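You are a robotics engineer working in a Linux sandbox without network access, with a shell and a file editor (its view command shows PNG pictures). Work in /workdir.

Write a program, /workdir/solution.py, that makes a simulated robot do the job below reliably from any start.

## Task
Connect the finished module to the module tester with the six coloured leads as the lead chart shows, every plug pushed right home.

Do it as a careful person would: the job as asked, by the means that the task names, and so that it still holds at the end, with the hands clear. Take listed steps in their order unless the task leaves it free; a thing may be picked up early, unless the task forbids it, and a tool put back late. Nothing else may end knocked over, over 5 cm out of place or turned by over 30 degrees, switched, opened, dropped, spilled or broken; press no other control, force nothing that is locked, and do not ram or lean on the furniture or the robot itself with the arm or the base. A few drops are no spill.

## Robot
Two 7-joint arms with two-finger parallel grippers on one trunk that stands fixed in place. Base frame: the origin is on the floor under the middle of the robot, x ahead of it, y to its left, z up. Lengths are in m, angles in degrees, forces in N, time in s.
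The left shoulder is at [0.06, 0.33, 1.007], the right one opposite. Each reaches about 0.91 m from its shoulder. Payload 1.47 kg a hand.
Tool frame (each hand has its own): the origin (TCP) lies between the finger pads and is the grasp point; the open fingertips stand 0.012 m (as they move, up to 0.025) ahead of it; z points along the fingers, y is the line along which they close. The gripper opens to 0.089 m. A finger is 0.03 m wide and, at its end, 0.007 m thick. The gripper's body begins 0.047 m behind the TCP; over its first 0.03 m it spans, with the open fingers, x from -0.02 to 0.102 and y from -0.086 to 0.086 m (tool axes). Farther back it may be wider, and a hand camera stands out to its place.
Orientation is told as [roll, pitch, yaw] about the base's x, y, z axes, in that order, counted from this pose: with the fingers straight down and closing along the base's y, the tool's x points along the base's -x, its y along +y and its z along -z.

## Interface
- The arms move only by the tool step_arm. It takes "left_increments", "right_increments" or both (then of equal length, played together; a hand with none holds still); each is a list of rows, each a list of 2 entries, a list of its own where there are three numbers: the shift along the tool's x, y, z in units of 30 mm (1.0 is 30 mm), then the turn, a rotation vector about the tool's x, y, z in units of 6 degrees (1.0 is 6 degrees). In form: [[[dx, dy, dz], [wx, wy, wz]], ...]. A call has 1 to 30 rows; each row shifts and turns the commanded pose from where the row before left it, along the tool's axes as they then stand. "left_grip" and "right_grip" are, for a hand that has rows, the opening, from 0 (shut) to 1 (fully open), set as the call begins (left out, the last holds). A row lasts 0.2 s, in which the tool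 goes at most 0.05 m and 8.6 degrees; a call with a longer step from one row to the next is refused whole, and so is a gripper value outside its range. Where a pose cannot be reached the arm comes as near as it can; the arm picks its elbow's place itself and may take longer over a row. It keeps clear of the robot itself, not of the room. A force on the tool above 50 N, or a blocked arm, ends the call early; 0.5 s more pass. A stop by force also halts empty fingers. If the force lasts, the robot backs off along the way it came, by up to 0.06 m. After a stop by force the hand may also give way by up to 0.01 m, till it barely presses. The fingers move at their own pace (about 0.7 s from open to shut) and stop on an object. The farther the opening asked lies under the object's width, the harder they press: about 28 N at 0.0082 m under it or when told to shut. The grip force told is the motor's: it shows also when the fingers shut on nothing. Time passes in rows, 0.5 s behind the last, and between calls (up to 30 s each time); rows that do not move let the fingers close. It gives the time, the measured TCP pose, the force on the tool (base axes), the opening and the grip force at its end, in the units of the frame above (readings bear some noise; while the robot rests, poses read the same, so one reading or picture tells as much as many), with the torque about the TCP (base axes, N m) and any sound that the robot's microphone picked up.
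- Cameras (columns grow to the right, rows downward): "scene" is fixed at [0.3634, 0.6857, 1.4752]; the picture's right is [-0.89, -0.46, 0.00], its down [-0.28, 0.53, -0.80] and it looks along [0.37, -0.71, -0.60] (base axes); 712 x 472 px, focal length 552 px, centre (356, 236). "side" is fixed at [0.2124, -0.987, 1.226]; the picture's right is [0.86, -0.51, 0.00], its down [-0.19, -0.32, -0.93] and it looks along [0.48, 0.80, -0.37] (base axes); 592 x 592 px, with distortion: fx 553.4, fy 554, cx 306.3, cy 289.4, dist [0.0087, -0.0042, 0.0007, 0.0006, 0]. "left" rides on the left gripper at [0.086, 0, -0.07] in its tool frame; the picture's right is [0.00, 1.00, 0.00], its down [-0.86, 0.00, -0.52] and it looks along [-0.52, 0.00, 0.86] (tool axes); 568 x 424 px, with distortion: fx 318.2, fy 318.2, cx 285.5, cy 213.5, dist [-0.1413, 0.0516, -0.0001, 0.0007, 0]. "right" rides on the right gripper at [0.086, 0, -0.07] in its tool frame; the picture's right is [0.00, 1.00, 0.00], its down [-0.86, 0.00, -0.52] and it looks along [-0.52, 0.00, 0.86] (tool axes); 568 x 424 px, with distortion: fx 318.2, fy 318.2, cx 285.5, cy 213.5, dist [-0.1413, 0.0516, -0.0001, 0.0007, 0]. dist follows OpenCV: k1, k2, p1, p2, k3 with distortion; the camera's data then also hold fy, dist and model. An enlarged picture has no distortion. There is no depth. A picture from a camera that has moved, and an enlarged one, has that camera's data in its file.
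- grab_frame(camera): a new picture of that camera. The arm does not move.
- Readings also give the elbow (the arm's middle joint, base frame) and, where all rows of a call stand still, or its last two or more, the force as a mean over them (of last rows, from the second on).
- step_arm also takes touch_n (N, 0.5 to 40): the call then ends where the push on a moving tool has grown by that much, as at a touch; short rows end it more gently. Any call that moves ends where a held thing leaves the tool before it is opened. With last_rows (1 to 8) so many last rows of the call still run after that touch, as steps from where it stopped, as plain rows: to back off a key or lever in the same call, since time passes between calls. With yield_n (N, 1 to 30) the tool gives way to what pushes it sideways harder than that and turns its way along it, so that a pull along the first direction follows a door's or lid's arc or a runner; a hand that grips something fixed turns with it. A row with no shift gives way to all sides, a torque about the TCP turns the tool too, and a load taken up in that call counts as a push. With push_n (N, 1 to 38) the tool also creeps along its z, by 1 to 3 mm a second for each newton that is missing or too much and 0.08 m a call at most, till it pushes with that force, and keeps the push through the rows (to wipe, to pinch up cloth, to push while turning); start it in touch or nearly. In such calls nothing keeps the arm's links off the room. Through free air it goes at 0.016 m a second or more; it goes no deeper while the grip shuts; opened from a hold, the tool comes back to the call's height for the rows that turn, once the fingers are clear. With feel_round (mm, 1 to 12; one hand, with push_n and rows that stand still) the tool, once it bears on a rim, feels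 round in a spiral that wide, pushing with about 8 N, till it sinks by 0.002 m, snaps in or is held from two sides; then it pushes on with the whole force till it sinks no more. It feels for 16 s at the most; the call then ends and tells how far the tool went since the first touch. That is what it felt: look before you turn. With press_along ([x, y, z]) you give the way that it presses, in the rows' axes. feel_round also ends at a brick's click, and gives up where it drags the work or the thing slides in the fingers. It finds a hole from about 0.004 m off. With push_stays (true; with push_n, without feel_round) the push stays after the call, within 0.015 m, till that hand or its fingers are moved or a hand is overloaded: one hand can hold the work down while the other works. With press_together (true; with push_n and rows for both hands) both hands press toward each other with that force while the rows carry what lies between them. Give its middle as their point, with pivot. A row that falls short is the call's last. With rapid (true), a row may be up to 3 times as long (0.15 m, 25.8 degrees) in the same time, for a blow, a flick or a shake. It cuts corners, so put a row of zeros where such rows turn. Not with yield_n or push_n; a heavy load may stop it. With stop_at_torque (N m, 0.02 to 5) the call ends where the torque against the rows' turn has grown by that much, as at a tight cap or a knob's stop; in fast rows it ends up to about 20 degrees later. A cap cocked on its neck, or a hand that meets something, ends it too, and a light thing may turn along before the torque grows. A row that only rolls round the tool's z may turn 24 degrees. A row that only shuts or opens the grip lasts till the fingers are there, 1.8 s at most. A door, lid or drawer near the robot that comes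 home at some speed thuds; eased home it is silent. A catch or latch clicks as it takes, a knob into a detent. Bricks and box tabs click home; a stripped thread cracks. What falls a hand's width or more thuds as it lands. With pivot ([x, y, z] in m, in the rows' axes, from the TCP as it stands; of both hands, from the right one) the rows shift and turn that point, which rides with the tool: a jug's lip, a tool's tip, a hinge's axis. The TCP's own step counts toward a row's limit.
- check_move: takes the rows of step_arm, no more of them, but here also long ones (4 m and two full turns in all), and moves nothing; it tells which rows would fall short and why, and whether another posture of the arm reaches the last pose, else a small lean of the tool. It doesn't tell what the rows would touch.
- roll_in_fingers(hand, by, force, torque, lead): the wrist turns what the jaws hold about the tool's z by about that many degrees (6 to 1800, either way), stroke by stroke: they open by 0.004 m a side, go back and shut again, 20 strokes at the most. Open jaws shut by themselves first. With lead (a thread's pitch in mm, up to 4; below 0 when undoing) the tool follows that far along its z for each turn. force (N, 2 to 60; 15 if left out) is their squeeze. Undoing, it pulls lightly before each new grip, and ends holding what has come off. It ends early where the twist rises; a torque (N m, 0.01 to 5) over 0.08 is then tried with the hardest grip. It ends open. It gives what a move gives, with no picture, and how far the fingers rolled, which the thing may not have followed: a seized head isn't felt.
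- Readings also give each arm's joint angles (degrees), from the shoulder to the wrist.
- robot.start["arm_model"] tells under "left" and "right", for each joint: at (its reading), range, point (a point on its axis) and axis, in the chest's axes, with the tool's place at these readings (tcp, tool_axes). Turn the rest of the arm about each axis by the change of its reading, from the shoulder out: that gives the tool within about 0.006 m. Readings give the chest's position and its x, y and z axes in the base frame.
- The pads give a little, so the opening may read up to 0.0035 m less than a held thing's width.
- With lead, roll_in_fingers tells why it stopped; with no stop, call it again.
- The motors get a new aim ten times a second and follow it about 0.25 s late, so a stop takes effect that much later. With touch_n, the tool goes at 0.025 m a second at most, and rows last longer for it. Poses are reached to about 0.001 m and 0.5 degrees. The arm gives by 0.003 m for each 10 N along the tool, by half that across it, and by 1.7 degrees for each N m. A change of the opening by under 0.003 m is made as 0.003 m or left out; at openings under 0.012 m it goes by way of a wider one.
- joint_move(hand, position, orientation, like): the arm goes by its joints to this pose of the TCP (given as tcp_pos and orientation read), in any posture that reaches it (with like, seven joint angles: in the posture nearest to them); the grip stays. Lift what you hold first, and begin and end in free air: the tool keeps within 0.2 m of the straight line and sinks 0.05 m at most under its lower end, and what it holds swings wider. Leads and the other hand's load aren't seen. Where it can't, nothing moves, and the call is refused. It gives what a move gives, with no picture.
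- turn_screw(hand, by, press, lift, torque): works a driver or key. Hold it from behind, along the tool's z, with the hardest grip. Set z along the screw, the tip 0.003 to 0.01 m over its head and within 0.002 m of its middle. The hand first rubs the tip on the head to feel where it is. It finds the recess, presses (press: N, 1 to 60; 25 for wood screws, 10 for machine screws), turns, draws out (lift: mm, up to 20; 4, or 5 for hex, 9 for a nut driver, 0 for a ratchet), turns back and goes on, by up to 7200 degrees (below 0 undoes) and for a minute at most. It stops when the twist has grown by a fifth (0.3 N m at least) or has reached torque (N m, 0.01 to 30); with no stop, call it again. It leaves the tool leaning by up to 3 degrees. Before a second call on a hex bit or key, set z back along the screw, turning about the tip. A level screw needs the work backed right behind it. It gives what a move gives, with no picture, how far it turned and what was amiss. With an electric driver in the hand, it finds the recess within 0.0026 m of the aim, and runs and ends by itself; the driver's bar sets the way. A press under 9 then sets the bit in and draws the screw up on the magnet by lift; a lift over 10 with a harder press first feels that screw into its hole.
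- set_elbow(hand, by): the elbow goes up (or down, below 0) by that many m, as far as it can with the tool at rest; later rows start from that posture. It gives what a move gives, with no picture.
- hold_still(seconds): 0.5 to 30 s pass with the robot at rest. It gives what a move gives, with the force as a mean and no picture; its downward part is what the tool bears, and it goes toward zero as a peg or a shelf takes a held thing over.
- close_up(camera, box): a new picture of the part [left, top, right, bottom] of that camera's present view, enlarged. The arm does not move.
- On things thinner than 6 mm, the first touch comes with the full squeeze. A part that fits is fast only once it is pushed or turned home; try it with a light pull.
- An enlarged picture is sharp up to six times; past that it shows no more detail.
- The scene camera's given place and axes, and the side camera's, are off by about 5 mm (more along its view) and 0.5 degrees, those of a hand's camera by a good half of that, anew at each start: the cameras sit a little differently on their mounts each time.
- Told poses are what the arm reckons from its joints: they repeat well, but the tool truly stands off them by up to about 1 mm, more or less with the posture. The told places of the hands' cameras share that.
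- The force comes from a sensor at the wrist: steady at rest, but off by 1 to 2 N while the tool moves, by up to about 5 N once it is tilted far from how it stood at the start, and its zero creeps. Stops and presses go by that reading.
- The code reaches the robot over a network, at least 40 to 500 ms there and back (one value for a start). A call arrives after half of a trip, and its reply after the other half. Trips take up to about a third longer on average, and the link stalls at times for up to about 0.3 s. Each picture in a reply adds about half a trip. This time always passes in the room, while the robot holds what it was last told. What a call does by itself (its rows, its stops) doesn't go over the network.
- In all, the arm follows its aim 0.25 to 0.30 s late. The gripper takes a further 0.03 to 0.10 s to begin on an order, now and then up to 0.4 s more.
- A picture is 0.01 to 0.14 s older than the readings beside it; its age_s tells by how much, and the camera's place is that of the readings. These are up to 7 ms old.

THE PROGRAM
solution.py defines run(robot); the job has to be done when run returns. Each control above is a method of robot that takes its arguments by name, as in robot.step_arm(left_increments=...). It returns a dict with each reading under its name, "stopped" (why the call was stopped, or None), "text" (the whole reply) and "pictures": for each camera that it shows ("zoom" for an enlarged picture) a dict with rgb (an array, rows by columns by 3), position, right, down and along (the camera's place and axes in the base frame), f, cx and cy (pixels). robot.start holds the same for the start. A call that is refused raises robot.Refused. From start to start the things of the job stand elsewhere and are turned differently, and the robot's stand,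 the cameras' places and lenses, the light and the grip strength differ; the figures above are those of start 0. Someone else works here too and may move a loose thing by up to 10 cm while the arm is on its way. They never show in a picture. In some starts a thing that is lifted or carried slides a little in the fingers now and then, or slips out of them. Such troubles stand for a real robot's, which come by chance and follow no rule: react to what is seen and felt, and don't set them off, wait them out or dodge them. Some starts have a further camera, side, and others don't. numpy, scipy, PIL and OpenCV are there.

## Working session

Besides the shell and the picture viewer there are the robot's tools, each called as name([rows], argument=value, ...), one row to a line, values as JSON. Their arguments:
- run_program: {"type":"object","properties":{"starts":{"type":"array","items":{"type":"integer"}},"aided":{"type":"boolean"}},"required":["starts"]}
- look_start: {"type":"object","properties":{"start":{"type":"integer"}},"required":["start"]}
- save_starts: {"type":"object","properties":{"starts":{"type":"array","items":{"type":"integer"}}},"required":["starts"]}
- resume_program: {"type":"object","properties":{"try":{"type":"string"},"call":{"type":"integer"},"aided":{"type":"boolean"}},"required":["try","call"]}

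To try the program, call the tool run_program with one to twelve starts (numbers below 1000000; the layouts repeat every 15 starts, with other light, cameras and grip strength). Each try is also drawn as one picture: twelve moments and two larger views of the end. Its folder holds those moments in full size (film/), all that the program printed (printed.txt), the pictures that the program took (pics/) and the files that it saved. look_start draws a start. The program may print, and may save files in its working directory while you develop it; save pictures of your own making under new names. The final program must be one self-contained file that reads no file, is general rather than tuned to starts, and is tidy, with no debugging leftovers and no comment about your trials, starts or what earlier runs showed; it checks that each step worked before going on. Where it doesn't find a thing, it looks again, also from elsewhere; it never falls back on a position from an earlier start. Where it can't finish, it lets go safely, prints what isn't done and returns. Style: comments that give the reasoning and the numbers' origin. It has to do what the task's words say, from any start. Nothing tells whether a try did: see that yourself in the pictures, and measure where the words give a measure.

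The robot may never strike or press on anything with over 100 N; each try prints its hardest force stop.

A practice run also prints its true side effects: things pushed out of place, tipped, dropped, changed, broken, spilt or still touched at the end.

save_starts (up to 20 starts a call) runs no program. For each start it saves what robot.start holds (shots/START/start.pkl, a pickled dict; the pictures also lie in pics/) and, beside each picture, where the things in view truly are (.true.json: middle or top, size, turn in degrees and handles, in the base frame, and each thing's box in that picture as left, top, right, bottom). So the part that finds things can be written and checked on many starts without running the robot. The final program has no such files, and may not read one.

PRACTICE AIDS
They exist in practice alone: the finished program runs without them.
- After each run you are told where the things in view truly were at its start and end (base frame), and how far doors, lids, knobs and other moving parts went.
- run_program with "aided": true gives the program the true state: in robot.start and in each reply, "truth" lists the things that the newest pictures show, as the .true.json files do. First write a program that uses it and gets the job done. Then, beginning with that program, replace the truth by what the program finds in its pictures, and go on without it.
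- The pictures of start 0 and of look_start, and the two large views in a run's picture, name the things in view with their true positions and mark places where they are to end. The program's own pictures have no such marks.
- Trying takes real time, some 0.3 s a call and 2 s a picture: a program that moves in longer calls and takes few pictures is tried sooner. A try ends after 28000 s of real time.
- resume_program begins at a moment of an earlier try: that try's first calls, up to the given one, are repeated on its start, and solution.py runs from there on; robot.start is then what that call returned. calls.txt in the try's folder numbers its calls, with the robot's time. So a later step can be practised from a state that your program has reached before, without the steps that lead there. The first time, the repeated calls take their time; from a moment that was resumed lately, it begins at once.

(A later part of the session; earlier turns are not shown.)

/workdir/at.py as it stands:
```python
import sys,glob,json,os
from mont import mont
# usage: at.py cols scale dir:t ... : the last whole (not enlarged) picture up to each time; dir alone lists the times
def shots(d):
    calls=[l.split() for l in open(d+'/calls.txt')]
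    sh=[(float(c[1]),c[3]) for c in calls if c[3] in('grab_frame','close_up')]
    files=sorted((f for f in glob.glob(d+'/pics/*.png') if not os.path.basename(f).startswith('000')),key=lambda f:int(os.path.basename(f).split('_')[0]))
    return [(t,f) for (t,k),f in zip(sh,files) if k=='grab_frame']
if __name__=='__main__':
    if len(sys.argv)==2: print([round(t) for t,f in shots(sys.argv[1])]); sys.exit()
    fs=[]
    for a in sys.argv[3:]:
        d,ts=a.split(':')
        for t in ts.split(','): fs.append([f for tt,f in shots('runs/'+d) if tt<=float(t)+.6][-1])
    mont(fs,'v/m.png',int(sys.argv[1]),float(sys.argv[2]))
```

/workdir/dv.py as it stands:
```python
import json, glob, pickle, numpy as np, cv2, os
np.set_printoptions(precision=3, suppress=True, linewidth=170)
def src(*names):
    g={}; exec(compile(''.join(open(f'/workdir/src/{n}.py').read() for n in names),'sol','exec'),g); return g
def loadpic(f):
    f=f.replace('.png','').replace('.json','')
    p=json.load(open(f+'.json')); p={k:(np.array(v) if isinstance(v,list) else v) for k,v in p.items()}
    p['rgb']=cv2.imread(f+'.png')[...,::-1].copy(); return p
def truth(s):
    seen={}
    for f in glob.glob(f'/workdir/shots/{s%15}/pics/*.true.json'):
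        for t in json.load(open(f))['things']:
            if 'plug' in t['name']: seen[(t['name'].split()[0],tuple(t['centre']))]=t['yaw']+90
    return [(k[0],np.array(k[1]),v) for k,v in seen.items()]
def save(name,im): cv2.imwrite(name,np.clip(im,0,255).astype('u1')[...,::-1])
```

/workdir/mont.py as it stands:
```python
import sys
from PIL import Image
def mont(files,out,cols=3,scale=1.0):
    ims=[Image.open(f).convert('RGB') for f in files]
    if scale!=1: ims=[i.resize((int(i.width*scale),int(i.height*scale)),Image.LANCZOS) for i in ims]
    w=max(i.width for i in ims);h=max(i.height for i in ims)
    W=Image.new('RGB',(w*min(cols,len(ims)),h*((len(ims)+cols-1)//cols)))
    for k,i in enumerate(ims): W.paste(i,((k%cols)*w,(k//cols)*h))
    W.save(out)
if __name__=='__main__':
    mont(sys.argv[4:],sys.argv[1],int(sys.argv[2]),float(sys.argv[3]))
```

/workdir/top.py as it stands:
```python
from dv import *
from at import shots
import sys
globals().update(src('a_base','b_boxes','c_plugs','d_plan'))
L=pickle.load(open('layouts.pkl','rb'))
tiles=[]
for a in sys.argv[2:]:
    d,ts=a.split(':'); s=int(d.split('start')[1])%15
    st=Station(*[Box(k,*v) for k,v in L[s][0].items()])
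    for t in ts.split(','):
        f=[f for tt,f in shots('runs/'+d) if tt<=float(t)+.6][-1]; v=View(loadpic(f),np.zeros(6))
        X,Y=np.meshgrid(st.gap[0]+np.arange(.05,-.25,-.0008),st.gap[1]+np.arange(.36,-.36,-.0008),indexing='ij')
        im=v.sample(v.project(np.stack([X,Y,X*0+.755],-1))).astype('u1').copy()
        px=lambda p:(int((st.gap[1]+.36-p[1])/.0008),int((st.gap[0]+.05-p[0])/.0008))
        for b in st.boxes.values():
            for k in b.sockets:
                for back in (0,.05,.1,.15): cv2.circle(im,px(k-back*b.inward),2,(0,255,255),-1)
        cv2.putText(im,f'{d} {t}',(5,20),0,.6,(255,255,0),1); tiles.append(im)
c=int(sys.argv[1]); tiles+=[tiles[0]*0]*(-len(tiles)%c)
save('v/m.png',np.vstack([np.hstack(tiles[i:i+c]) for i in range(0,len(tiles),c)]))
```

```bash
cd /workdir && for s in 4 6 13; do echo "== $s"; grep -E "^@.*-> (module|tester)|socket \[|  press|  seat" runs/015_start$s/log.txt | awk '/^@0s/{exit} {print}' | sed -E 's/\[ +/[/g; s/ +/ /g; s/heard None//; s/TRUE.*//' | cut -c1-120 | awk '/^@/{if (buf!="" && has) print buf; buf=$0; has=0; next} {buf=buf "\n" $0; has=1} END{print buf}' | head -110; done
```

```text
== 4
@189s white [-0.055 0.036] 5 -> module left rear fwd 4 0
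 socket [[0.435 0.129 0. ]]
 press 10: short [1.078 0.301 0.816] went [0.0066, 0.0001, 0.0009]  [-1.319 -0.768 -0.8 ]
 press 13: short [0.085 0.626 0.516]  [-14.753 6.163 6.1 ]
 press 21: short [-4.433 -0.064 -0.084] heard snap [-21.591 0.629 0.5 ]
 press 1: short [-4.023 0.326 0.816]  [-1.1 0.027 0. ]
 seat white gap -0.4 q 0.69 fill 1.0 
@246s white [-0.047 -0.086] -7 -> tester right rear fwd 4 0
 socket [[-0.273 0.387 0. ]]
 press 10: short [5.988 0.032 -1.068] went [0.0094, -0.0013, 0.0011]  [-1.266 -0.31 0.8 ]
 press 13: short [5.002 -0.131 -1.368]  [-12.863 -4.352 4.6 ]
 press 21: short [4.525 0.298 -1.868]  [-20.898 -1.725 1.2 ]
 press 26: short [4.048 0.118 -1.968]  [-26.144 -2.489 1.6 ]
 press 26: short [3.819 0.282 -1.968]  [-26.14 -0.056 0. ]
 press 1: short [0.48 -0.37 -0.868] heard snap [-0.577 -0.805 0.2 ]
 seat white gap -1.14 q 0.62 fill 1.0 
@320s black [-0.114 0.05 ] -87 -> tester right rear fwd 4 0
 socket [[-0.329 0.39 0. ]]
 press 10: short [4.744 -0.591 0.386] went [0.0059, -0.0008, 0.0003]  [-1.876 -0.918 0. ]
 press 13: short [3.939 -0.622 0.286]  [-13.11 -4.697 4.3 ]
 press 21: short [3.084 -0.358 -0.414]  [-21.077 -0.64 0.9 ]
 press 26: short [-1.256 -0.466 -0.214] heard snap [-25.715 -2.013 0.8 ]
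 press 1: short [-0.599 -0.763 0.786]  [-3.95 -2.476 1.9 ]
 seat black gap -1.12 q 0.72 fill 1.0 
@437s black [-0.094 0.178] 86 -> module left rear fwd 4 0
 socket [[0.531 0.016 0. ]]
 press 10: short [3.026 0.173 -0.22 ] went [0.0054, 0.0003, 0.0003]  [-1.826 -1.056 0.3 ]
 press 13: short [2.731 0.38 -0.42 ]  [-13.469 1.43 5.5 ]
 press 21: short [2.227 0.193 -0.72 ]  [-21.391 0.624 2.3 ]
 press 26: short [1.924 0.1 -0.82 ]  [-27.387 0.871 2.1 ]
 press 26: short [1.824 0.102 -0.82 ]  [-27.711 -0.121 1. ]
 press 1: short [3.029 0.273 -0.02 ]  [-0.819 -0.78 0.1 ]
 seat black gap 4.15 q 0.84 fill 0.92 
 press 13: short [2.955 0.173 -0.301]  [-13.084 0.821 5.1 ]
 press 21: short [-1.553 -0.117 -0.901] heard snap [-21.103 0.117 2.2 ]
 press 1: short [-1.051 -0.029 -0.001]  [-2.361 -2.443 0.6 ]
 seat black gap -0.79 q 0.82 fill 0.9 
@983s green [-0.115 0.097] 66 -> module left rear fwd 4 0
 socket [[0.734 0.071 0. ]]
 press 10: short [3.115 2.081 0.115] went [0.0045, -0.0015, 0.0002]  [-7.466 1.483 -0.9 ]
 press 13: short [3.013 1.984 0.015]  [-11.277 1.077 1.5 ]
 press 21: short [2.315 2.101 -0.285]  [-20.759 1.909 2.7 ]
 press 26: short [2.013 2.008 -0.485]  [-26.09 0.739 2. ]
 press 26: short [2.01 1.908 -0.485]  [-26.809 -0.043 0.9 ]
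 press 1: short [2.415 2.098 0.115]  [-2.275 1.056 -4.2 ]
 seat green gap 3.74 q 0.89 fill 1.0 
 press 13: short [-1.156 -0.027 -0.301] heard snap [-10.68 0.962 4.1 ]
 press 1: short [-1.059 -0.129 -0.101]  [-2.458 -2.34 0.4 ]
 seat green gap -1.03 q 0.85 fill 1.0 
@1084s green [-0.141 -0.152] -57 -> tester right rear fwd 4 0
 socket [[0.219 0.403 0. ]]
 press 10: short [4.372 -0.447 -0.307] went [0.0059, -0.0008, 0.0005]  [-1.349 -0.425 -0.3 ]
 press 13: short [4.093 -0.595 -0.507]  [-12.927 -3.349 4.7 ]
 press 21: short [3.748 -0.348 -0.807]  [-20.057 -0.066 1.6 ]
 press 26: short [3.55 -0.38 -0.907]  [-25.567 -1.685 2.9 ]
 press 26: short [3.436 -0.298 -1.007]  [-24.642 0.698 -0.1 ]
 press 1: short [4.701 -0.596 -0.007]  [-0.708 -0.624 -0.3 ]
 seat green gap 4.25 q 0.87 fill 1.0 
 press 13: short [3.146 -0.126 0.2 ]  [-11.216 -2.662 4.1 ]
 press 21: short [-1.49 0.325 -0.5 ] heard snap [-21.868 -1.987 2.8 ]
 press 1: short [-1.227 -0.037 0.2 ]  [-3.916 -2.065 1.4 ]
 seat green gap -0.93 q 0.76 fill 1.0 
@1239s yellow [0.045 0.334] 30 -> module left rear fwd 4 0
 socket [[0.349 -0.095 0. ]]
 press 10: short [3.328 0.102 0.162] went [0.0055, 0.0, 0.0002]  [-1.002 -0.075 0.4 ]
 press 13: short [2.735 0.417 0.162]  [-13.332 2.928 5.1 ]
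 press 21: short [2.231 0.229 -0.238]  [-23.054 2.165 2.2 ]
 press 26: short [2.133 0.331 -0.438]  [-26.09 0.739 1.6 ]
 press 26: short [2.031 0.234 -0.438]  [-24.112 -0.209 -1.5 ]
 press 1: short [2.93 0.212 0.562]  [-0.405 -0.19 0. ]
 seat yellow gap 4.39 q 0.94 fill 1.0 
 press 13: short [-0.804 0.08 -0.201] heard snap [-13.167 1.523 5.5 ]
 press 1: short [-0.709 -0.122 -0.001]  [-1.563 -2.562 0.2 ]
 seat yellow gap -0.48 q 0.87 fill 1.0 
@1342s yellow [-0.062 0.075] 13 -> tester right rear fwd 4 0
 socket [[-0.048 0.48 0. ]]
 press 10: short [4.597 -0.185 -0.088] went [0.0055, -0.001, 0.0003]  [0.034 0.411 -1.2 ]
 press 13: short [3.445 -0.577 0.012]  [-13.239 -3.299 5.9 ]
 press 21: short [3.068 -0.133 -0.888]  [-21.257 -0.163 1.7 ]
 press 26: short [-1.47 -0.273 -0.388] heard snap [-26.01 -1.454 1.2 ]
 press 1: short [-0.977 -0.192 0.412]  [-3.85 -1.851 1.3 ]
 seat yellow gap -1.06 q 0.74 fill 1.0 
@1475s blue [-0.039 0.361] 51 -> module left rear fwd 4 0
 socket [[0.832 -0.072 0. ]]
 press 10: short [4.285 0.513 0.159] went [0.0057, -0.0001, 0.0004]  [-0.105 -0.197 0.4 ]
 press 13: short [-1.218 0.448 -0.041] heard snap [-10.56 1.759 4. ]
 press 1: short [-1.121 0.346 0.159]  [-3.589 0.488 1.6 ]
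 seat blue gap -0.67 q 0.88 fill 1.0 
@1543s blue [-0.056 0.06 ] -20 -> tester right rear fwd 4 7
 socket [[-0.08 0.141 0. ]]
 press 10: short [3.843 -0.495 0.058] went [0.0052, -0.0008, 0.0003]  [-1.496 -0.146 0. ]
 press 13: short [2.905 -0.954 -0.342]  [-14.061 -3.232 4.7 ]
 press 21: short [2.544 -0.608 -0.742]  [-21.687 -1.855 2.8 ]
 press 26: short [2.1 -0.377 -1.042]  [-25.682 -1.602 1.4 ]
 press 26: short [1.986 -0.295 -1.042]  [-24.527 0.615 -0.5 ]
 press 1: short [3.251 -0.593 0.258]  [-1.135 -0.491 0.2 ]
 seat blue gap 3.56 q 0.88 fill 1.0 
 press 13: short [2.854 -0.696 -0.201]  [-13.652 -4.482 5.5 ]
 press 21: short [-1.782 -0.244 -0.701] heard snap [-19.482 -0.478 0.6 ]
 press 1: short [-1.354 -0.376 -0.001]  [-4.474 -1.752 1.4 ]
 seat blue gap -1.04 q 0.77 fill 1.0 
@1769s red [-0.114 -0.263] -26 -> tester right rear fwd 4 0
 socket [[0.198 0.447 0. ]]
 press 10: short [3.113 -0.094 -1.719] went [0.006, -0.0012, 0.0011]  [-2.105 -0.145 -0.9 ]
 press 13: short [2.932 -0.225 -1.619]  [-13.668 -3.775 6.1 ]
 press 21: short [2.752 0.252 -1.919]  [-20.794 1.332 -0.9 ]
 press 26: short [2.472 0.105 -1.819]  [-27.179 -2.356 2.1 ]
 press 26: short [2.341 0.286 -1.819]  [-26.206 -0.27 -0.1 ]
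 press 1: short [2.702 -0.06 -0.919]  [-1.053 -0.376 -0.3 ]
 seat red gap 3.64 q 0.91 fill 1.0 
== 6
@182s white [-0.142 -0.07 ] 85 -> module left rear fwd 4 0
 socket [[0.904 0.167 0. ]]
 press 10: short [4.469 0.008 -0.596] went [0.0057, -0.0002, 0.0004]  [-0.693 -0.316 0. ]
 press 13: short [3.258 0.48 -0.896]  [-15.097 3.945 5. ]
 press 21: short [2.865 0.17 -1.196]  [-19.621 0.637 0.8 ]
 press 26: short [2.874 -0.229 -1.296]  [-25.738 1.293 1.4 ]
 press 26: short [2.774 -0.232 -1.196]  [-25.633 1.095 1.1 ]
 press 1: short [1.27 -0.067 -0.296]  [-0.005 0.2 -0.4 ]
 seat white gap 1.76 q 0.83 fill 1.0 
 press 13: short [-0.338 0.088 -0.299] heard snap [-14.783 3.352 5. ]
 press 1: short [-0.135 -0.007 0.001]  [-1.012 0.476 1.7 ]
 seat white gap -0.34 q 0.77 fill 1.0 
@320s white [-0.063 -0.07 ] -15 -> tester right rear fwd 4 0
 socket [[0.246 0.119 0. ]]
 press 10: short [5.886 -0.184 -2.008] went [0.0105, -0.0003, 0.0024]  [-0.2 0.8 0. ]
 press 13: short [4.786 -0.284 -2.208]  [-11.4 -3.999 3.5 ]
 press 21: short [4.486 0.116 -2.508]  [-18.3 -0.498 1.8 ]
 press 26: short [4.186 -0.083 -2.608]  [-24.2 -2.197 1.8 ]
 press 26: short [4.086 0.017 -2.608]  [-26.3 -0.897 1. ]
 press 1: short [4.886 -0.384 -1.708]  [-2.3 -0.6 0.7]
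 seat white gap 3.83 q 0.86 fill 1.0 
 press 13: short [-1.066 -0.558 0.2 ] heard snap [-11.4 -3.399 3. ]
 press 1: short [-0.966 -0.258 0.4 ]  [-0.3 2.6 0.2]
 seat white gap -0.59 q 0.6 fill 1.0 
@411s black [-0.151 0.077] -107 -> tester right rear fwd 4 7
 socket [[0.42 0.458 0. ]]
 press 10: short [5.294 -0.498 -0.889] went [0.006, 0.0003, 0.0008]  [-0.6 -0.2 0.3]
 press 13: short [3.893 -0.798 -1.189]  [-13.901 -4.798 4.3 ]
 press 21: short [3.494 -0.298 -1.589]  [-19.7 -0.998 0.7 ]
 press 26: short [3.294 -0.498 -1.689]  [-25.6 -2.997 2. ]
 press 26: short [3.194 -0.298 -1.789]  [-23.4 0.403 -1.4 ]
 press 1: short [3.193 -0.798 -0.689]  [-2.3 -1. 1.2]
 seat black gap 2.64 q 0.68 fill 1.0 
 press 13: short [1.643 -0.47 -0.198]  [-13.501 -4.898 4.6 ]
 press 21: short [1.043 0.33 -0.798]  [-20.4 -1.198 0. ]
 press 26: short [0.943 0.33 -0.898]  [-26.9 -2.497 2.6 ]
 press 26: short [0.743 0.43 -0.998]  [-27.7 -1.797 0. ]
 press 1: short [2.143 0.03 0.002]  [-2.5 -0.4 1. ]
 seat black gap 2.43 q 0.73 fill 1.0 
 press 13: short [1.729 -0.376 0. ]  [-11.4 -4.099 4.2 ]
 press 21: short [1.329 0.024 -0.5 ]  [-19.3 -1.298 1. ]
 press 26: short [1.129 0.024 -0.7 ]  [-26.2 -2.497 1.7 ]
 press 26: short [1.029 0.224 -0.8 ]  [-27.8 -1.097 0.8 ]
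 press 1: short [1.929 0.023 0.2 ]  [-2.4 0.5 1. ]
 seat black gap 2.26 q 0.77 fill 1.0 
@539s black [-0.127 0.079] 88 -> module left rear fwd 4 0
 socket [[0.803 -0.064 0. ]]
 press 10: short [4.991 -0.115 -1.016] went [0.0096, -0.0004, 0.0014]  [-0.402 0.091 -0.2 ]
 press 13: short [3.592 -0.149 -1.316]  [-12.611 0.302 4.8 ]
 press 21: short [3.194 -0.258 -1.716]  [-21.92 0.583 2.8 ]
 press 26: short [-1.104 -0.359 -1.416] heard snap [-26.507 -0.026 0.6 ]
 press 1: short [-0.607 -0.248 -0.516]  [-2.39 -0.457 0.4 ]
 seat black gap 0.01 q 0.84 fill 0.85 
@737s green [-0.085 -0.218] -32 -> tester right rear fwd 4 0
 socket [[0.159 0.406 0. ]]
 press 10: short [4.978 -0.679 -0.977] went [0.0056, 0.0001, 0.0007]  [-0.6 -0.3 0.6]
 press 13: short [4.278 -0.478 -1.377]  [-13. -4.098 4.2 ]
 press 21: short [3.778 -0.078 -1.877]  [-22.5 -1.197 0.8 ]
 press 26: short [3.378 -0.178 -1.777]  [-24.4 -0.797 -0.2 ]
 press 26: short [3.278 -0.078 -1.777]  [-27.2 -1.197 0.5 ]
 press 1: short [3.678 -0.678 -0.777]  [-2.6 -1.4 0.9]
 seat green gap 3.38 q 0.81 fill 1.0 
 press 13: short [-0.822 -0.399 -0.302] heard snap [-13. -4.098 4.4 ]
 press 1: short [-0.722 -0.199 -0.102]  [-2.2 0.1 1.8]
 seat green gap -0.8 q 0.76 fill 1.0 
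@823s green [-0.073 0.066] 51 -> module left rear fwd 4 0
 socket [[1.438 0.081 0. ]]
 press 10: short [3.494 0.252 -0.613] went [0.0057, -0.0001, 0.0004]  [-0.388 -0.509 -0.4 ]
 press 13: short [2.592 0.331 -0.513]  [-12.929 1.095 4.8 ]
 press 21: short [2.292 0.324 -0.913]  [-19.942 1.53 0.6 ]
 press 26: short [2.002 -0.083 -1.013]  [-28.049 1.738 2. ]
 press 26: short [1.904 -0.185 -1.013]  [-25.914 0.288 -0.1 ]
 press 1: short [2.499 0.029 -0.313]  [-2.892 -0.368 0.4 ]
 seat green gap 4.31 q 0.87 fill 1.0 
 press 13: short [-0.401 0.143 -0.201] heard snap [-12.341 1.609 4.3 ]
 press 1: short [-0.201 0.148 -0.001]  [-0.298 -0.107 1.8 ]
 seat green gap -0.45 q 0.83 fill 1.0 
@1025s yellow [-0.061 0.29 ] 23 -> module left rear fwd 4 0
 socket [[1.722 0.198 0. ]]
 press 10: short [4.667 -0.108 -1.465] went [0.01, 0.0003, 0.0018]  [-0.686 -0.616 -0.5 ]
 press 13: short [3.756 0.371 -1.965]  [-14.593 3.757 5.4 ]
 press 21: short [3.365 -0.039 -2.365]  [-21.415 0.395 0.8 ]
 press 26: short [3.166 -0.044 -2.265]  [-23.112 0.254 0.1 ]
 press 26: short [3.066 -0.046 -2.365]  [-25.719 0.493 0.8 ]
 press 1: short [3.861 0.173 -1.665]  [-3.737 1.512 1.4 ]
 seat yellow gap 4.13 q 0.92 fill 1.0 
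 press 13: short [3.625 0.281 -0.2 ]  [-13.848 1.874 3.4 ]
 press 21: short [-0.876 0.275 -0.4 ] heard snap [-21.032 1.104 0.1 ]
 press 1: short [-0.574 0.182 0.2 ]  [-2.897 -0.168 0.3 ]
 seat yellow gap -0.34 q 0.89 fill 1.0 
@1118s yellow [-0.046 0.082] 10 -> tester left rear fwd 16 0
 socket [[2.358 1.03 0. ]]
 press 10: short [4.747 0.308 -1.315] went [0.0052, -0.0005, 0.0005]  [-0.4 0.4 -0.1]
 press 13: short [4.047 0.708 -1.215]  [-11.599 4.301 3.2 ]
 press 21: short [3.047 0.308 -1.715]  [-20.4 2.602 2.2 ]
 press 26: short [2.647 0.208 -1.915]  [-25.6 2.503 2.2 ]
 press 26: short [2.547 0.008 -2.015]  [-26.4 0.903 0.2 ]
 press 1: short [-0.153 0.609 -0.715] heard snap [-2.4 0.4 0.6]
 seat yellow gap 1.71 q 0.78 fill 1.0 
 press 13: short [1.011 0.14 -0.299]  [-13.499 6.502 3.4 ]
 press 21: short [0.711 -0.76 -0.899]  [-21.7 1.403 2.1 ]
 press 26: short [0.511 -0.86 -1.099]  [-25.5 1.603 0.9 ]
 press 26: short [0.411 -0.96 -1.099]  [-25.6 0.203 0.8 ]
 press 1: short [1.111 -0.26 0.301]  [-2.5 3.1 0.5]
 seat yellow gap 1.48 q 0.71 fill 1.0 
@1523s blue [-0.069 0.307] 62 -> module left rear fwd 4 0
 socket [[1.173 0.377 0. ]]
 press 10: short [4.296 0.324 -2.064] went [0.0105, 0.0003, 0.0023]  [-1.395 -0.233 -0.7 ]
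 press 13: short [4.194 0.421 -2.264]  [-10.832 1.245 3.6 ]
 press 21: short [3.799 0.212 -2.564]  [-18.016 0.475 0.3 ]
== 13
@211s white [-0.069 -0.027] 15 -> module right rear fwd 4 0
 socket [[-0.618 0.021 0. ]]
 press 10: short [4.119 -0.39 -0.328] went [0.0056, 0.0004, 0.0004]  [-1.244 -0.618 -0.2 ]
 press 13: short [3.713 -0.463 -0.428]  [-12.273 -2.186 4.3 ]
 press 21: short [3.421 -0.344 -0.828]  [-19.956 -1.672 0. ]
 press 26: short [3.128 -0.224 -0.928]  [-27.32 -2.383 1.9 ]
 press 26: short [3.135 -0.124 -0.928]  [-25.663 -0.088 -0.2 ]
 press 1: short [3.62 -0.357 -0.228]  [-3.832 -1.848 1.6 ]
 seat white gap 2.99 q 0.83 fill 1.0 
 press 13: short [2.218 0.408 -0.301]  [-12.519 -2.871 2.1 ]
 press 21: short [-2.086 0.495 -0.601] heard snap [-21.506 -2.37 1.3 ]
 press 1: short [-1.587 0.462 -0.101]  [-0.293 0.12 0. ]
 seat white gap -1.82 q 0.77 fill 1.0 
@309s white [-0.047 -0.119] -18 -> tester right rear fwd 4 0
 socket [[-0.827 0.242 0. ]]
 press 10: short [5.674 -0.359 -1.578] went [0.0094, -0.0002, 0.0012]  [-1.393 -0.329 0.5 ]
 press 13: short [4.776 -0.478 -1.478]  [-14.225 -3.7 4.5 ]
 press 21: short [4.468 -0.085 -1.878]  [-20.889 -0.74 0.5 ]
 press 26: short [4.268 -0.089 -1.978]  [-26.66 -2.162 2.1 ]
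 press 26: short [4.165 0.009 -2.178]  [-24.511 0.284 -1.5 ]
 press 1: short [4.972 -0.274 -1.578]  [-4.359 -1.992 1.4 ]
 seat white gap 4.0 q 0.76 fill 1.0 
 press 13: short [3.508 -0.095 -0.3 ]  [-13.238 -3.079 4.3 ]
 press 21: short [-1.204 0.406 -0.8 ] heard snap [-20.787 -0.838 0.4 ]
 press 1: short [-0.696 0.016 0. ]  [-0.796 -0.217 2.2 ]
 seat white gap -0.73 q 0.6 fill 1.0 
@408s black [-0.08 0.188] 5 -> module left rear fwd 4 0
 socket [[0.823 0.324 0. ]]
 press 10: short [3.35 -0.056 -0.095] went [0.0058, 0.0, 0.0006]  [-1.477 0.399 -0.1 ]
 press 13: short [3.058 0.064 -0.395]  [-12.884 3.668 4.8 ]
 press 21: short [2.652 -0.01 -0.995]  [-22.882 2.532 2.5 ]
 press 26: short [2.445 -0.096 -1.095]  [-25.876 1.229 0.9 ]
 press 26: short [2.339 -0.189 -1.095]  [-26.149 0.145 -0.6 ]
 press 1: short [3.157 0.057 -0.295]  [-2.687 1.783 0.9 ]
 seat black gap 5.0 q 0.76 fill 0.95 
 press 13: short [3.518 0.304 -0.3 ]  [-13.602 3.415 4.4 ]
 press 21: short [-0.706 0.085 -0.7 ] heard snap [-19.556 1.308 1.6 ]
 press 1: short [-0.4 0.165 0.1 ]  [-0.18 0.313 -0.2 ]
 seat black gap -0.59 q 0.79 fill 0.88 
@521s black [-0.16 0.033] -65 -> tester right rear fwd 4 0
 socket [[0.046 0.267 0. ]]
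 press 10: short [4.802 -0.221 -1.095] went [0.0056, -0.0001, 0.0005]  [-0.402 0.092 -0.4 ]
 press 13: short [3.805 -0.342 -0.395]  [-14.476 -1.305 5. ]
 press 21: short [-7.799 -0.286 -7.595] heard snap [-21.572 -1.555 9.2 ]
 press 1: short [-7.597 -0.382 -5.595]  [-1.2 -0.025 5.2 ]
 seat black gap -1.43 q 0.73 fill 1.0 
@694s green [-0.087 0.083] 32 -> module right rear fwd 4 0
 socket [[-0.824 0.456 0. ]]
 press 10: short [3.724 -0.718 -0.075] went [0.0057, 0.0008, 0.0002]  [-1.111 -0.126 0.3 ]
 press 13: short [3.311 -0.891 -0.275]  [-13.558 -4.906 4.1 ]
 press 21: short [2.819 -0.757 -0.675]  [-22.604 -2.297 2.3 ]
 press 26: short [2.626 -0.644 -0.775]  [-25.264 -1.618 1.4 ]
 press 26: short [2.533 -0.538 -0.875]  [-27.606 -0.66 0.5 ]
 press 1: short [3.624 -0.711 0.125]  [-1.75 -0.685 1.9 ]
 seat green gap 3.21 q 0.9 fill 1.0 
 press 13: short [-2.713 -0.226 -0.199] heard snap [-13.724 -4.394 4.6 ]
 press 1: short [-2.494 0.06 0.001]  [0.879 2.647 0.3 ]
 seat green gap -1.84 q 0.85 fill 1.0 
@786s green [-0.119 -0.144] -58 -> tester right rear fwd 4 0
 socket [[1.062 0.632 0. ]]
 press 10: short [3.843 -0.459 -0.882] went [0.0055, 0.0002, 0.0004]  [-1.296 -0.227 0.5 ]
 press 13: short [3.545 -0.566 -0.982]  [-12.493 -0.463 4.4 ]
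 press 21: short [3.441 -0.368 -1.182]  [-20.487 -0.832 2.7 ]
 press 26: short [3.241 -0.372 -1.382]  [-25.703 -0.141 0.8 ]
 press 26: short [3.141 -0.374 -1.382]  [-25.603 -0.139 0.8 ]
 press 1: short [3.843 -0.459 -0.682]  [-0.798 -0.117 0.3 ]
 seat green gap 3.81 q 0.9 fill 1.0 
 press 13: short [2.713 -0.216 -0.198]  [-13.308 0.22 5.1 ]
 press 21: short [-1.786 -0.311 -0.798] heard snap [-19.485 -0.91 1.6 ]
 press 1: short [-1.286 -0.3 0.202]  [-2.723 1.043 0.8 ]
 seat green gap -1.23 q 0.75 fill 1.0 
@944s yellow [-0.057 0.336] 41 -> module left rear fwd 4 0
 socket [[0.436 0.485 0. ]]
 press 10: short [3.557 0.17 -0.159] went [0.0052, -0.0001, 0.0004]  [-0.785 0.253 -0.2 ]
 press 13: short [3.071 0.403 -0.359]  [-13.635 5.923 4. ]
 press 21: short [2.233 -0.142 -0.759]  [-19.563 1.208 1.5 ]
 press 26: short [1.927 -0.222 -0.859]  [-26.055 1.542 1.1 ]
 press 26: short [1.927 -0.222 -0.859]  [-26.261 1.455 1. ]
 press 1: short [2.865 0.316 0.141]  [-0.266 0.519 -0.1 ]
 seat yellow gap 4.83 q 0.87 fill 1.0 
 press 13: short [3.653 0.456 -0.301]  [-13.616 4.719 4.6 ]
 press 21: short [-1.176 0.178 -0.801] heard snap [-20.913 2. 1.7 ]
 press 1: short [-0.558 0.437 -0.101]  [-3.226 1.218 1.3 ]
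 seat yellow gap -0.1 q 0.84 fill 1.0 
@1108s yellow [-0.049 0.001] -17 -> tester right rear fwd 4 7
 socket [[0.231 0.48 0. ]]
 press 10: short [3.633 0.866 -0.546] went [0.0059, -0.0014, 0.0002]  [-6.214 5.37 -0.1 ]
 press 13: short [3.44 0.562 -0.746]  [-12.541 1.836 2.4 ]
 press 21: short [3.046 0.254 -1.046]  [-20.793 -0.538 2.9 ]
 press 26: short [2.744 0.347 -1.246]  [-26.007 0.052 2.6 ]
 press 26: short [-4.088 1.804 -0.946] heard snap [-21.68 -1.157 -2. ]
 press 1: short [-3.692 2.012 -0.146]  [-1.292 4.374 -3.3 ]
 seat yellow gap -3.69 q 0.73 fill 1.0 
@1342s blue [-0.097 0.286] 45 -> module left rear fwd 4 0
 socket [[1.155 0.257 0. ]]
 press 10: short [3.048 -0.049 -0.386] went [0.006, 0.0006, 0.0005]  [-0.499 0.033 -0.5 ]
 press 13: short [2.442 -0.109 -0.586]  [-12.711 3.255 5.1 ]
 press 21: short [2.13 -0.289 -0.986]  [-21.339 1.627 1. ]
 press 26: short [1.923 -0.375 -1.086]  [-26.414 2.167 2.2 ]
 press 26: short [1.724 -0.362 -0.986]  [-22.989 -0.568 -1.2 ]
 press 1: short [2.748 -0.029 -0.386]  [-3.446 0.932 1.3 ]
 seat blue gap 4.78 q 0.73 fill 1.0 
 press 13: short [3.596 0.333 -0.2 ]  [-10.237 2.789 2.9 ]
 press 21: short [-0.821 0.228 -0.8 ] heard snap [-21.372 2.632 3.9 ]
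 press 1: short [-0.515 0.308 0.1 ]  [-0.066 0.506 -0.3 ]
 seat blue gap -0.32 q 0.9 fill 1.0 
@1442s blue [-0.055 -0.01 ] -48 -> tester right rear fwd 4 7
 socket [[2.048 -0.845 0. ]]
 press 10: short [2.995 -0.089 -1.301] went [0.0051, -0.0001, 0.0006]  [-1.698 -0.136 0.2 ]
 press 13: short [2.299 -0.304 -1.301]  [-14.159 -2.099 5.3 ]
```

```bash
cd /workdir && python at.py runs/015_start6 | cut -c1-600; python top.py 2 015_start6:1610,1656,1720,1866,1960,2010
```

```text
[15, 18, 20, 22, 25, 27, 35, 37, 39, 41, 44, 47, 57, 61, 65, 70, 83, 87, 98, 123, 174, 266, 271, 320, 404, 539, 603, 607, 679, 683, 737, 823, 908, 912, 970, 974, 1025, 1118, 1219, 1224, 1260, 1284, 1319, 1342, 1410, 1414, 1467, 1472, 1523, 1610, 1650, 1676, 1715, 1720, 1752, 1774, 1795, 1828, 1861, 1881, 1908, 1913, 1938, 1940, 1951, 1963, 1966, 1976, 1978, 1983, 1984, 1987, 1994, 1997, 2004, 2006, 2012, 2080, 2126, 2156, 2158, 2202, 2237, 2271, 2274, 2319, 2353, 2388, 2390, 2435, 2470, 2502, 2505, 2553, 2587, 2622, 2624, 2669, 2702, 2736, 2738, 2785, 2818, 2851, 2854, 2922, 2926, 2931, 2972, 
```

View /workdir/v/m.png

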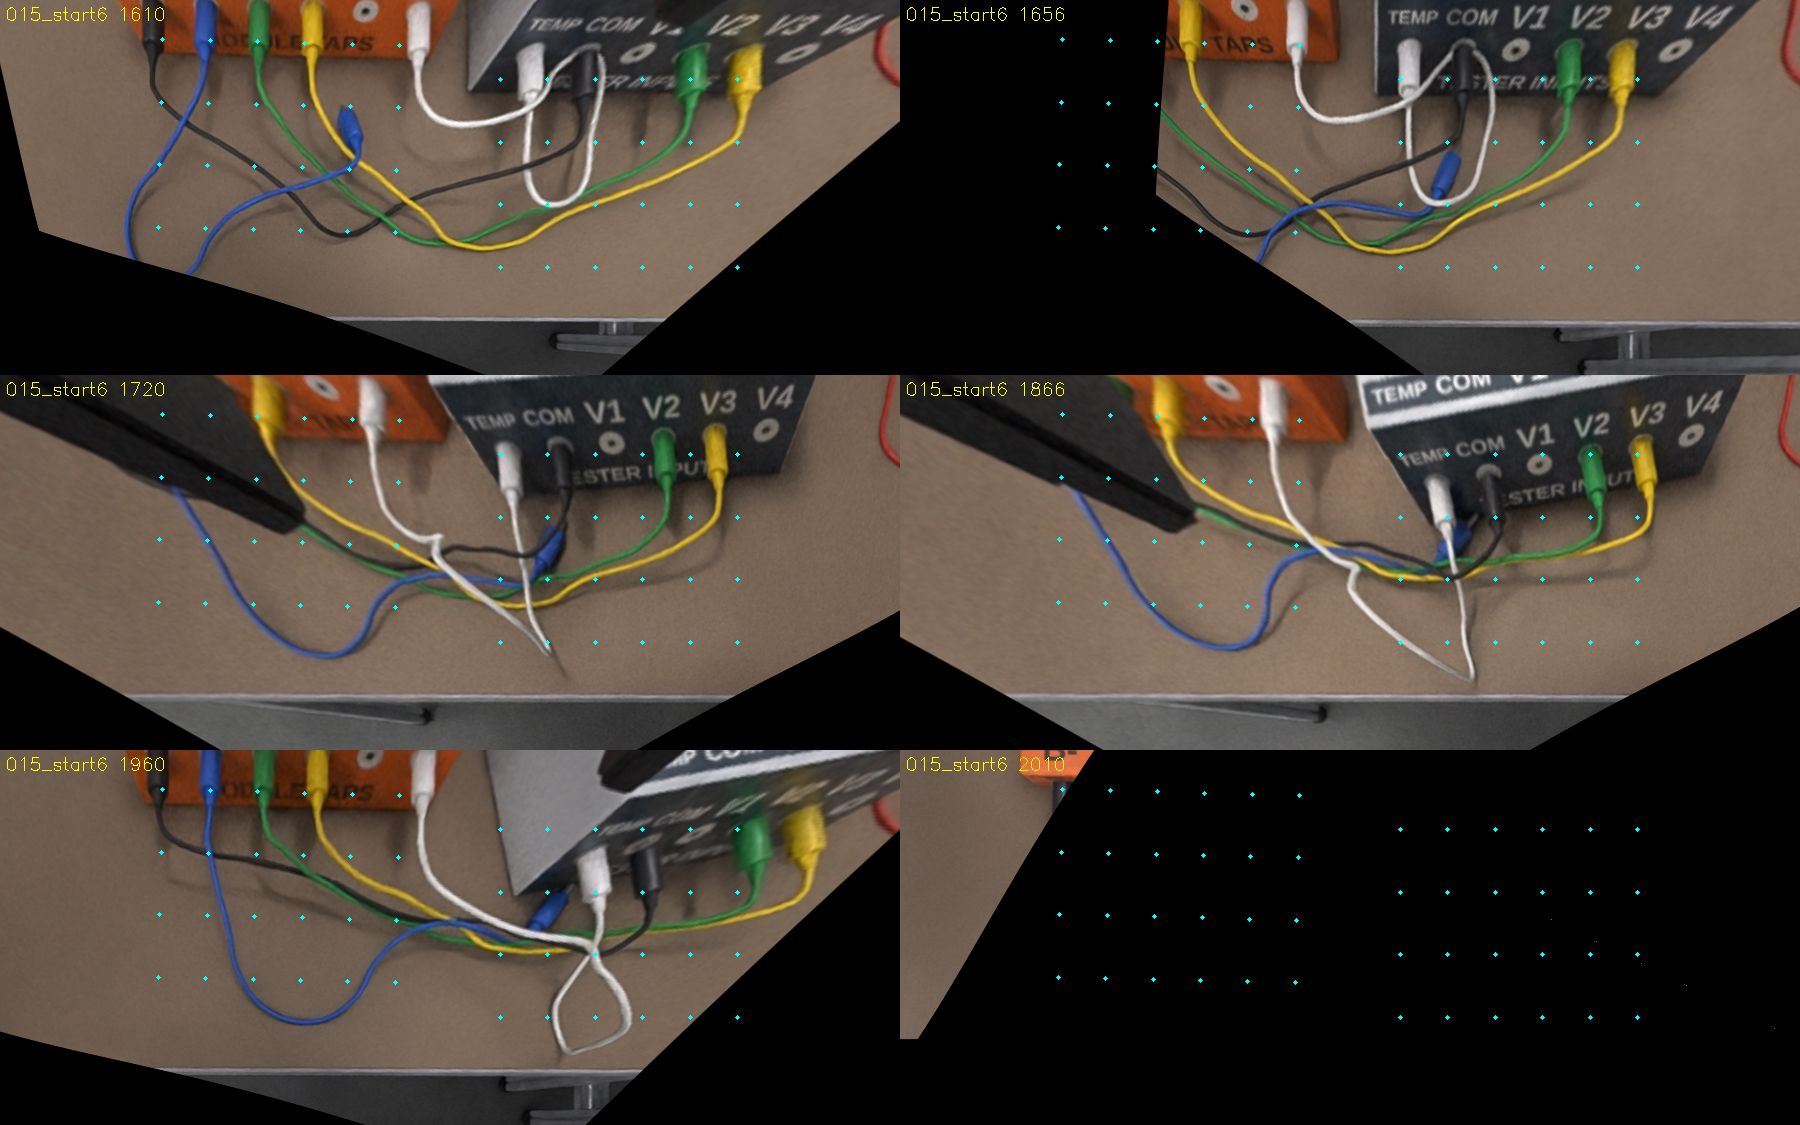

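```bash
cd /workdir && python top.py 2 015_start6:174,266,320,404,539,603 && cp v/m.png v/m1.png && python mont.py v/m.png 4 0.75 runs/015_start6/d01[0-9]_*.jpg runs/015_start6/d02[0-2]_*.jpg
```

```text
(no output)
```

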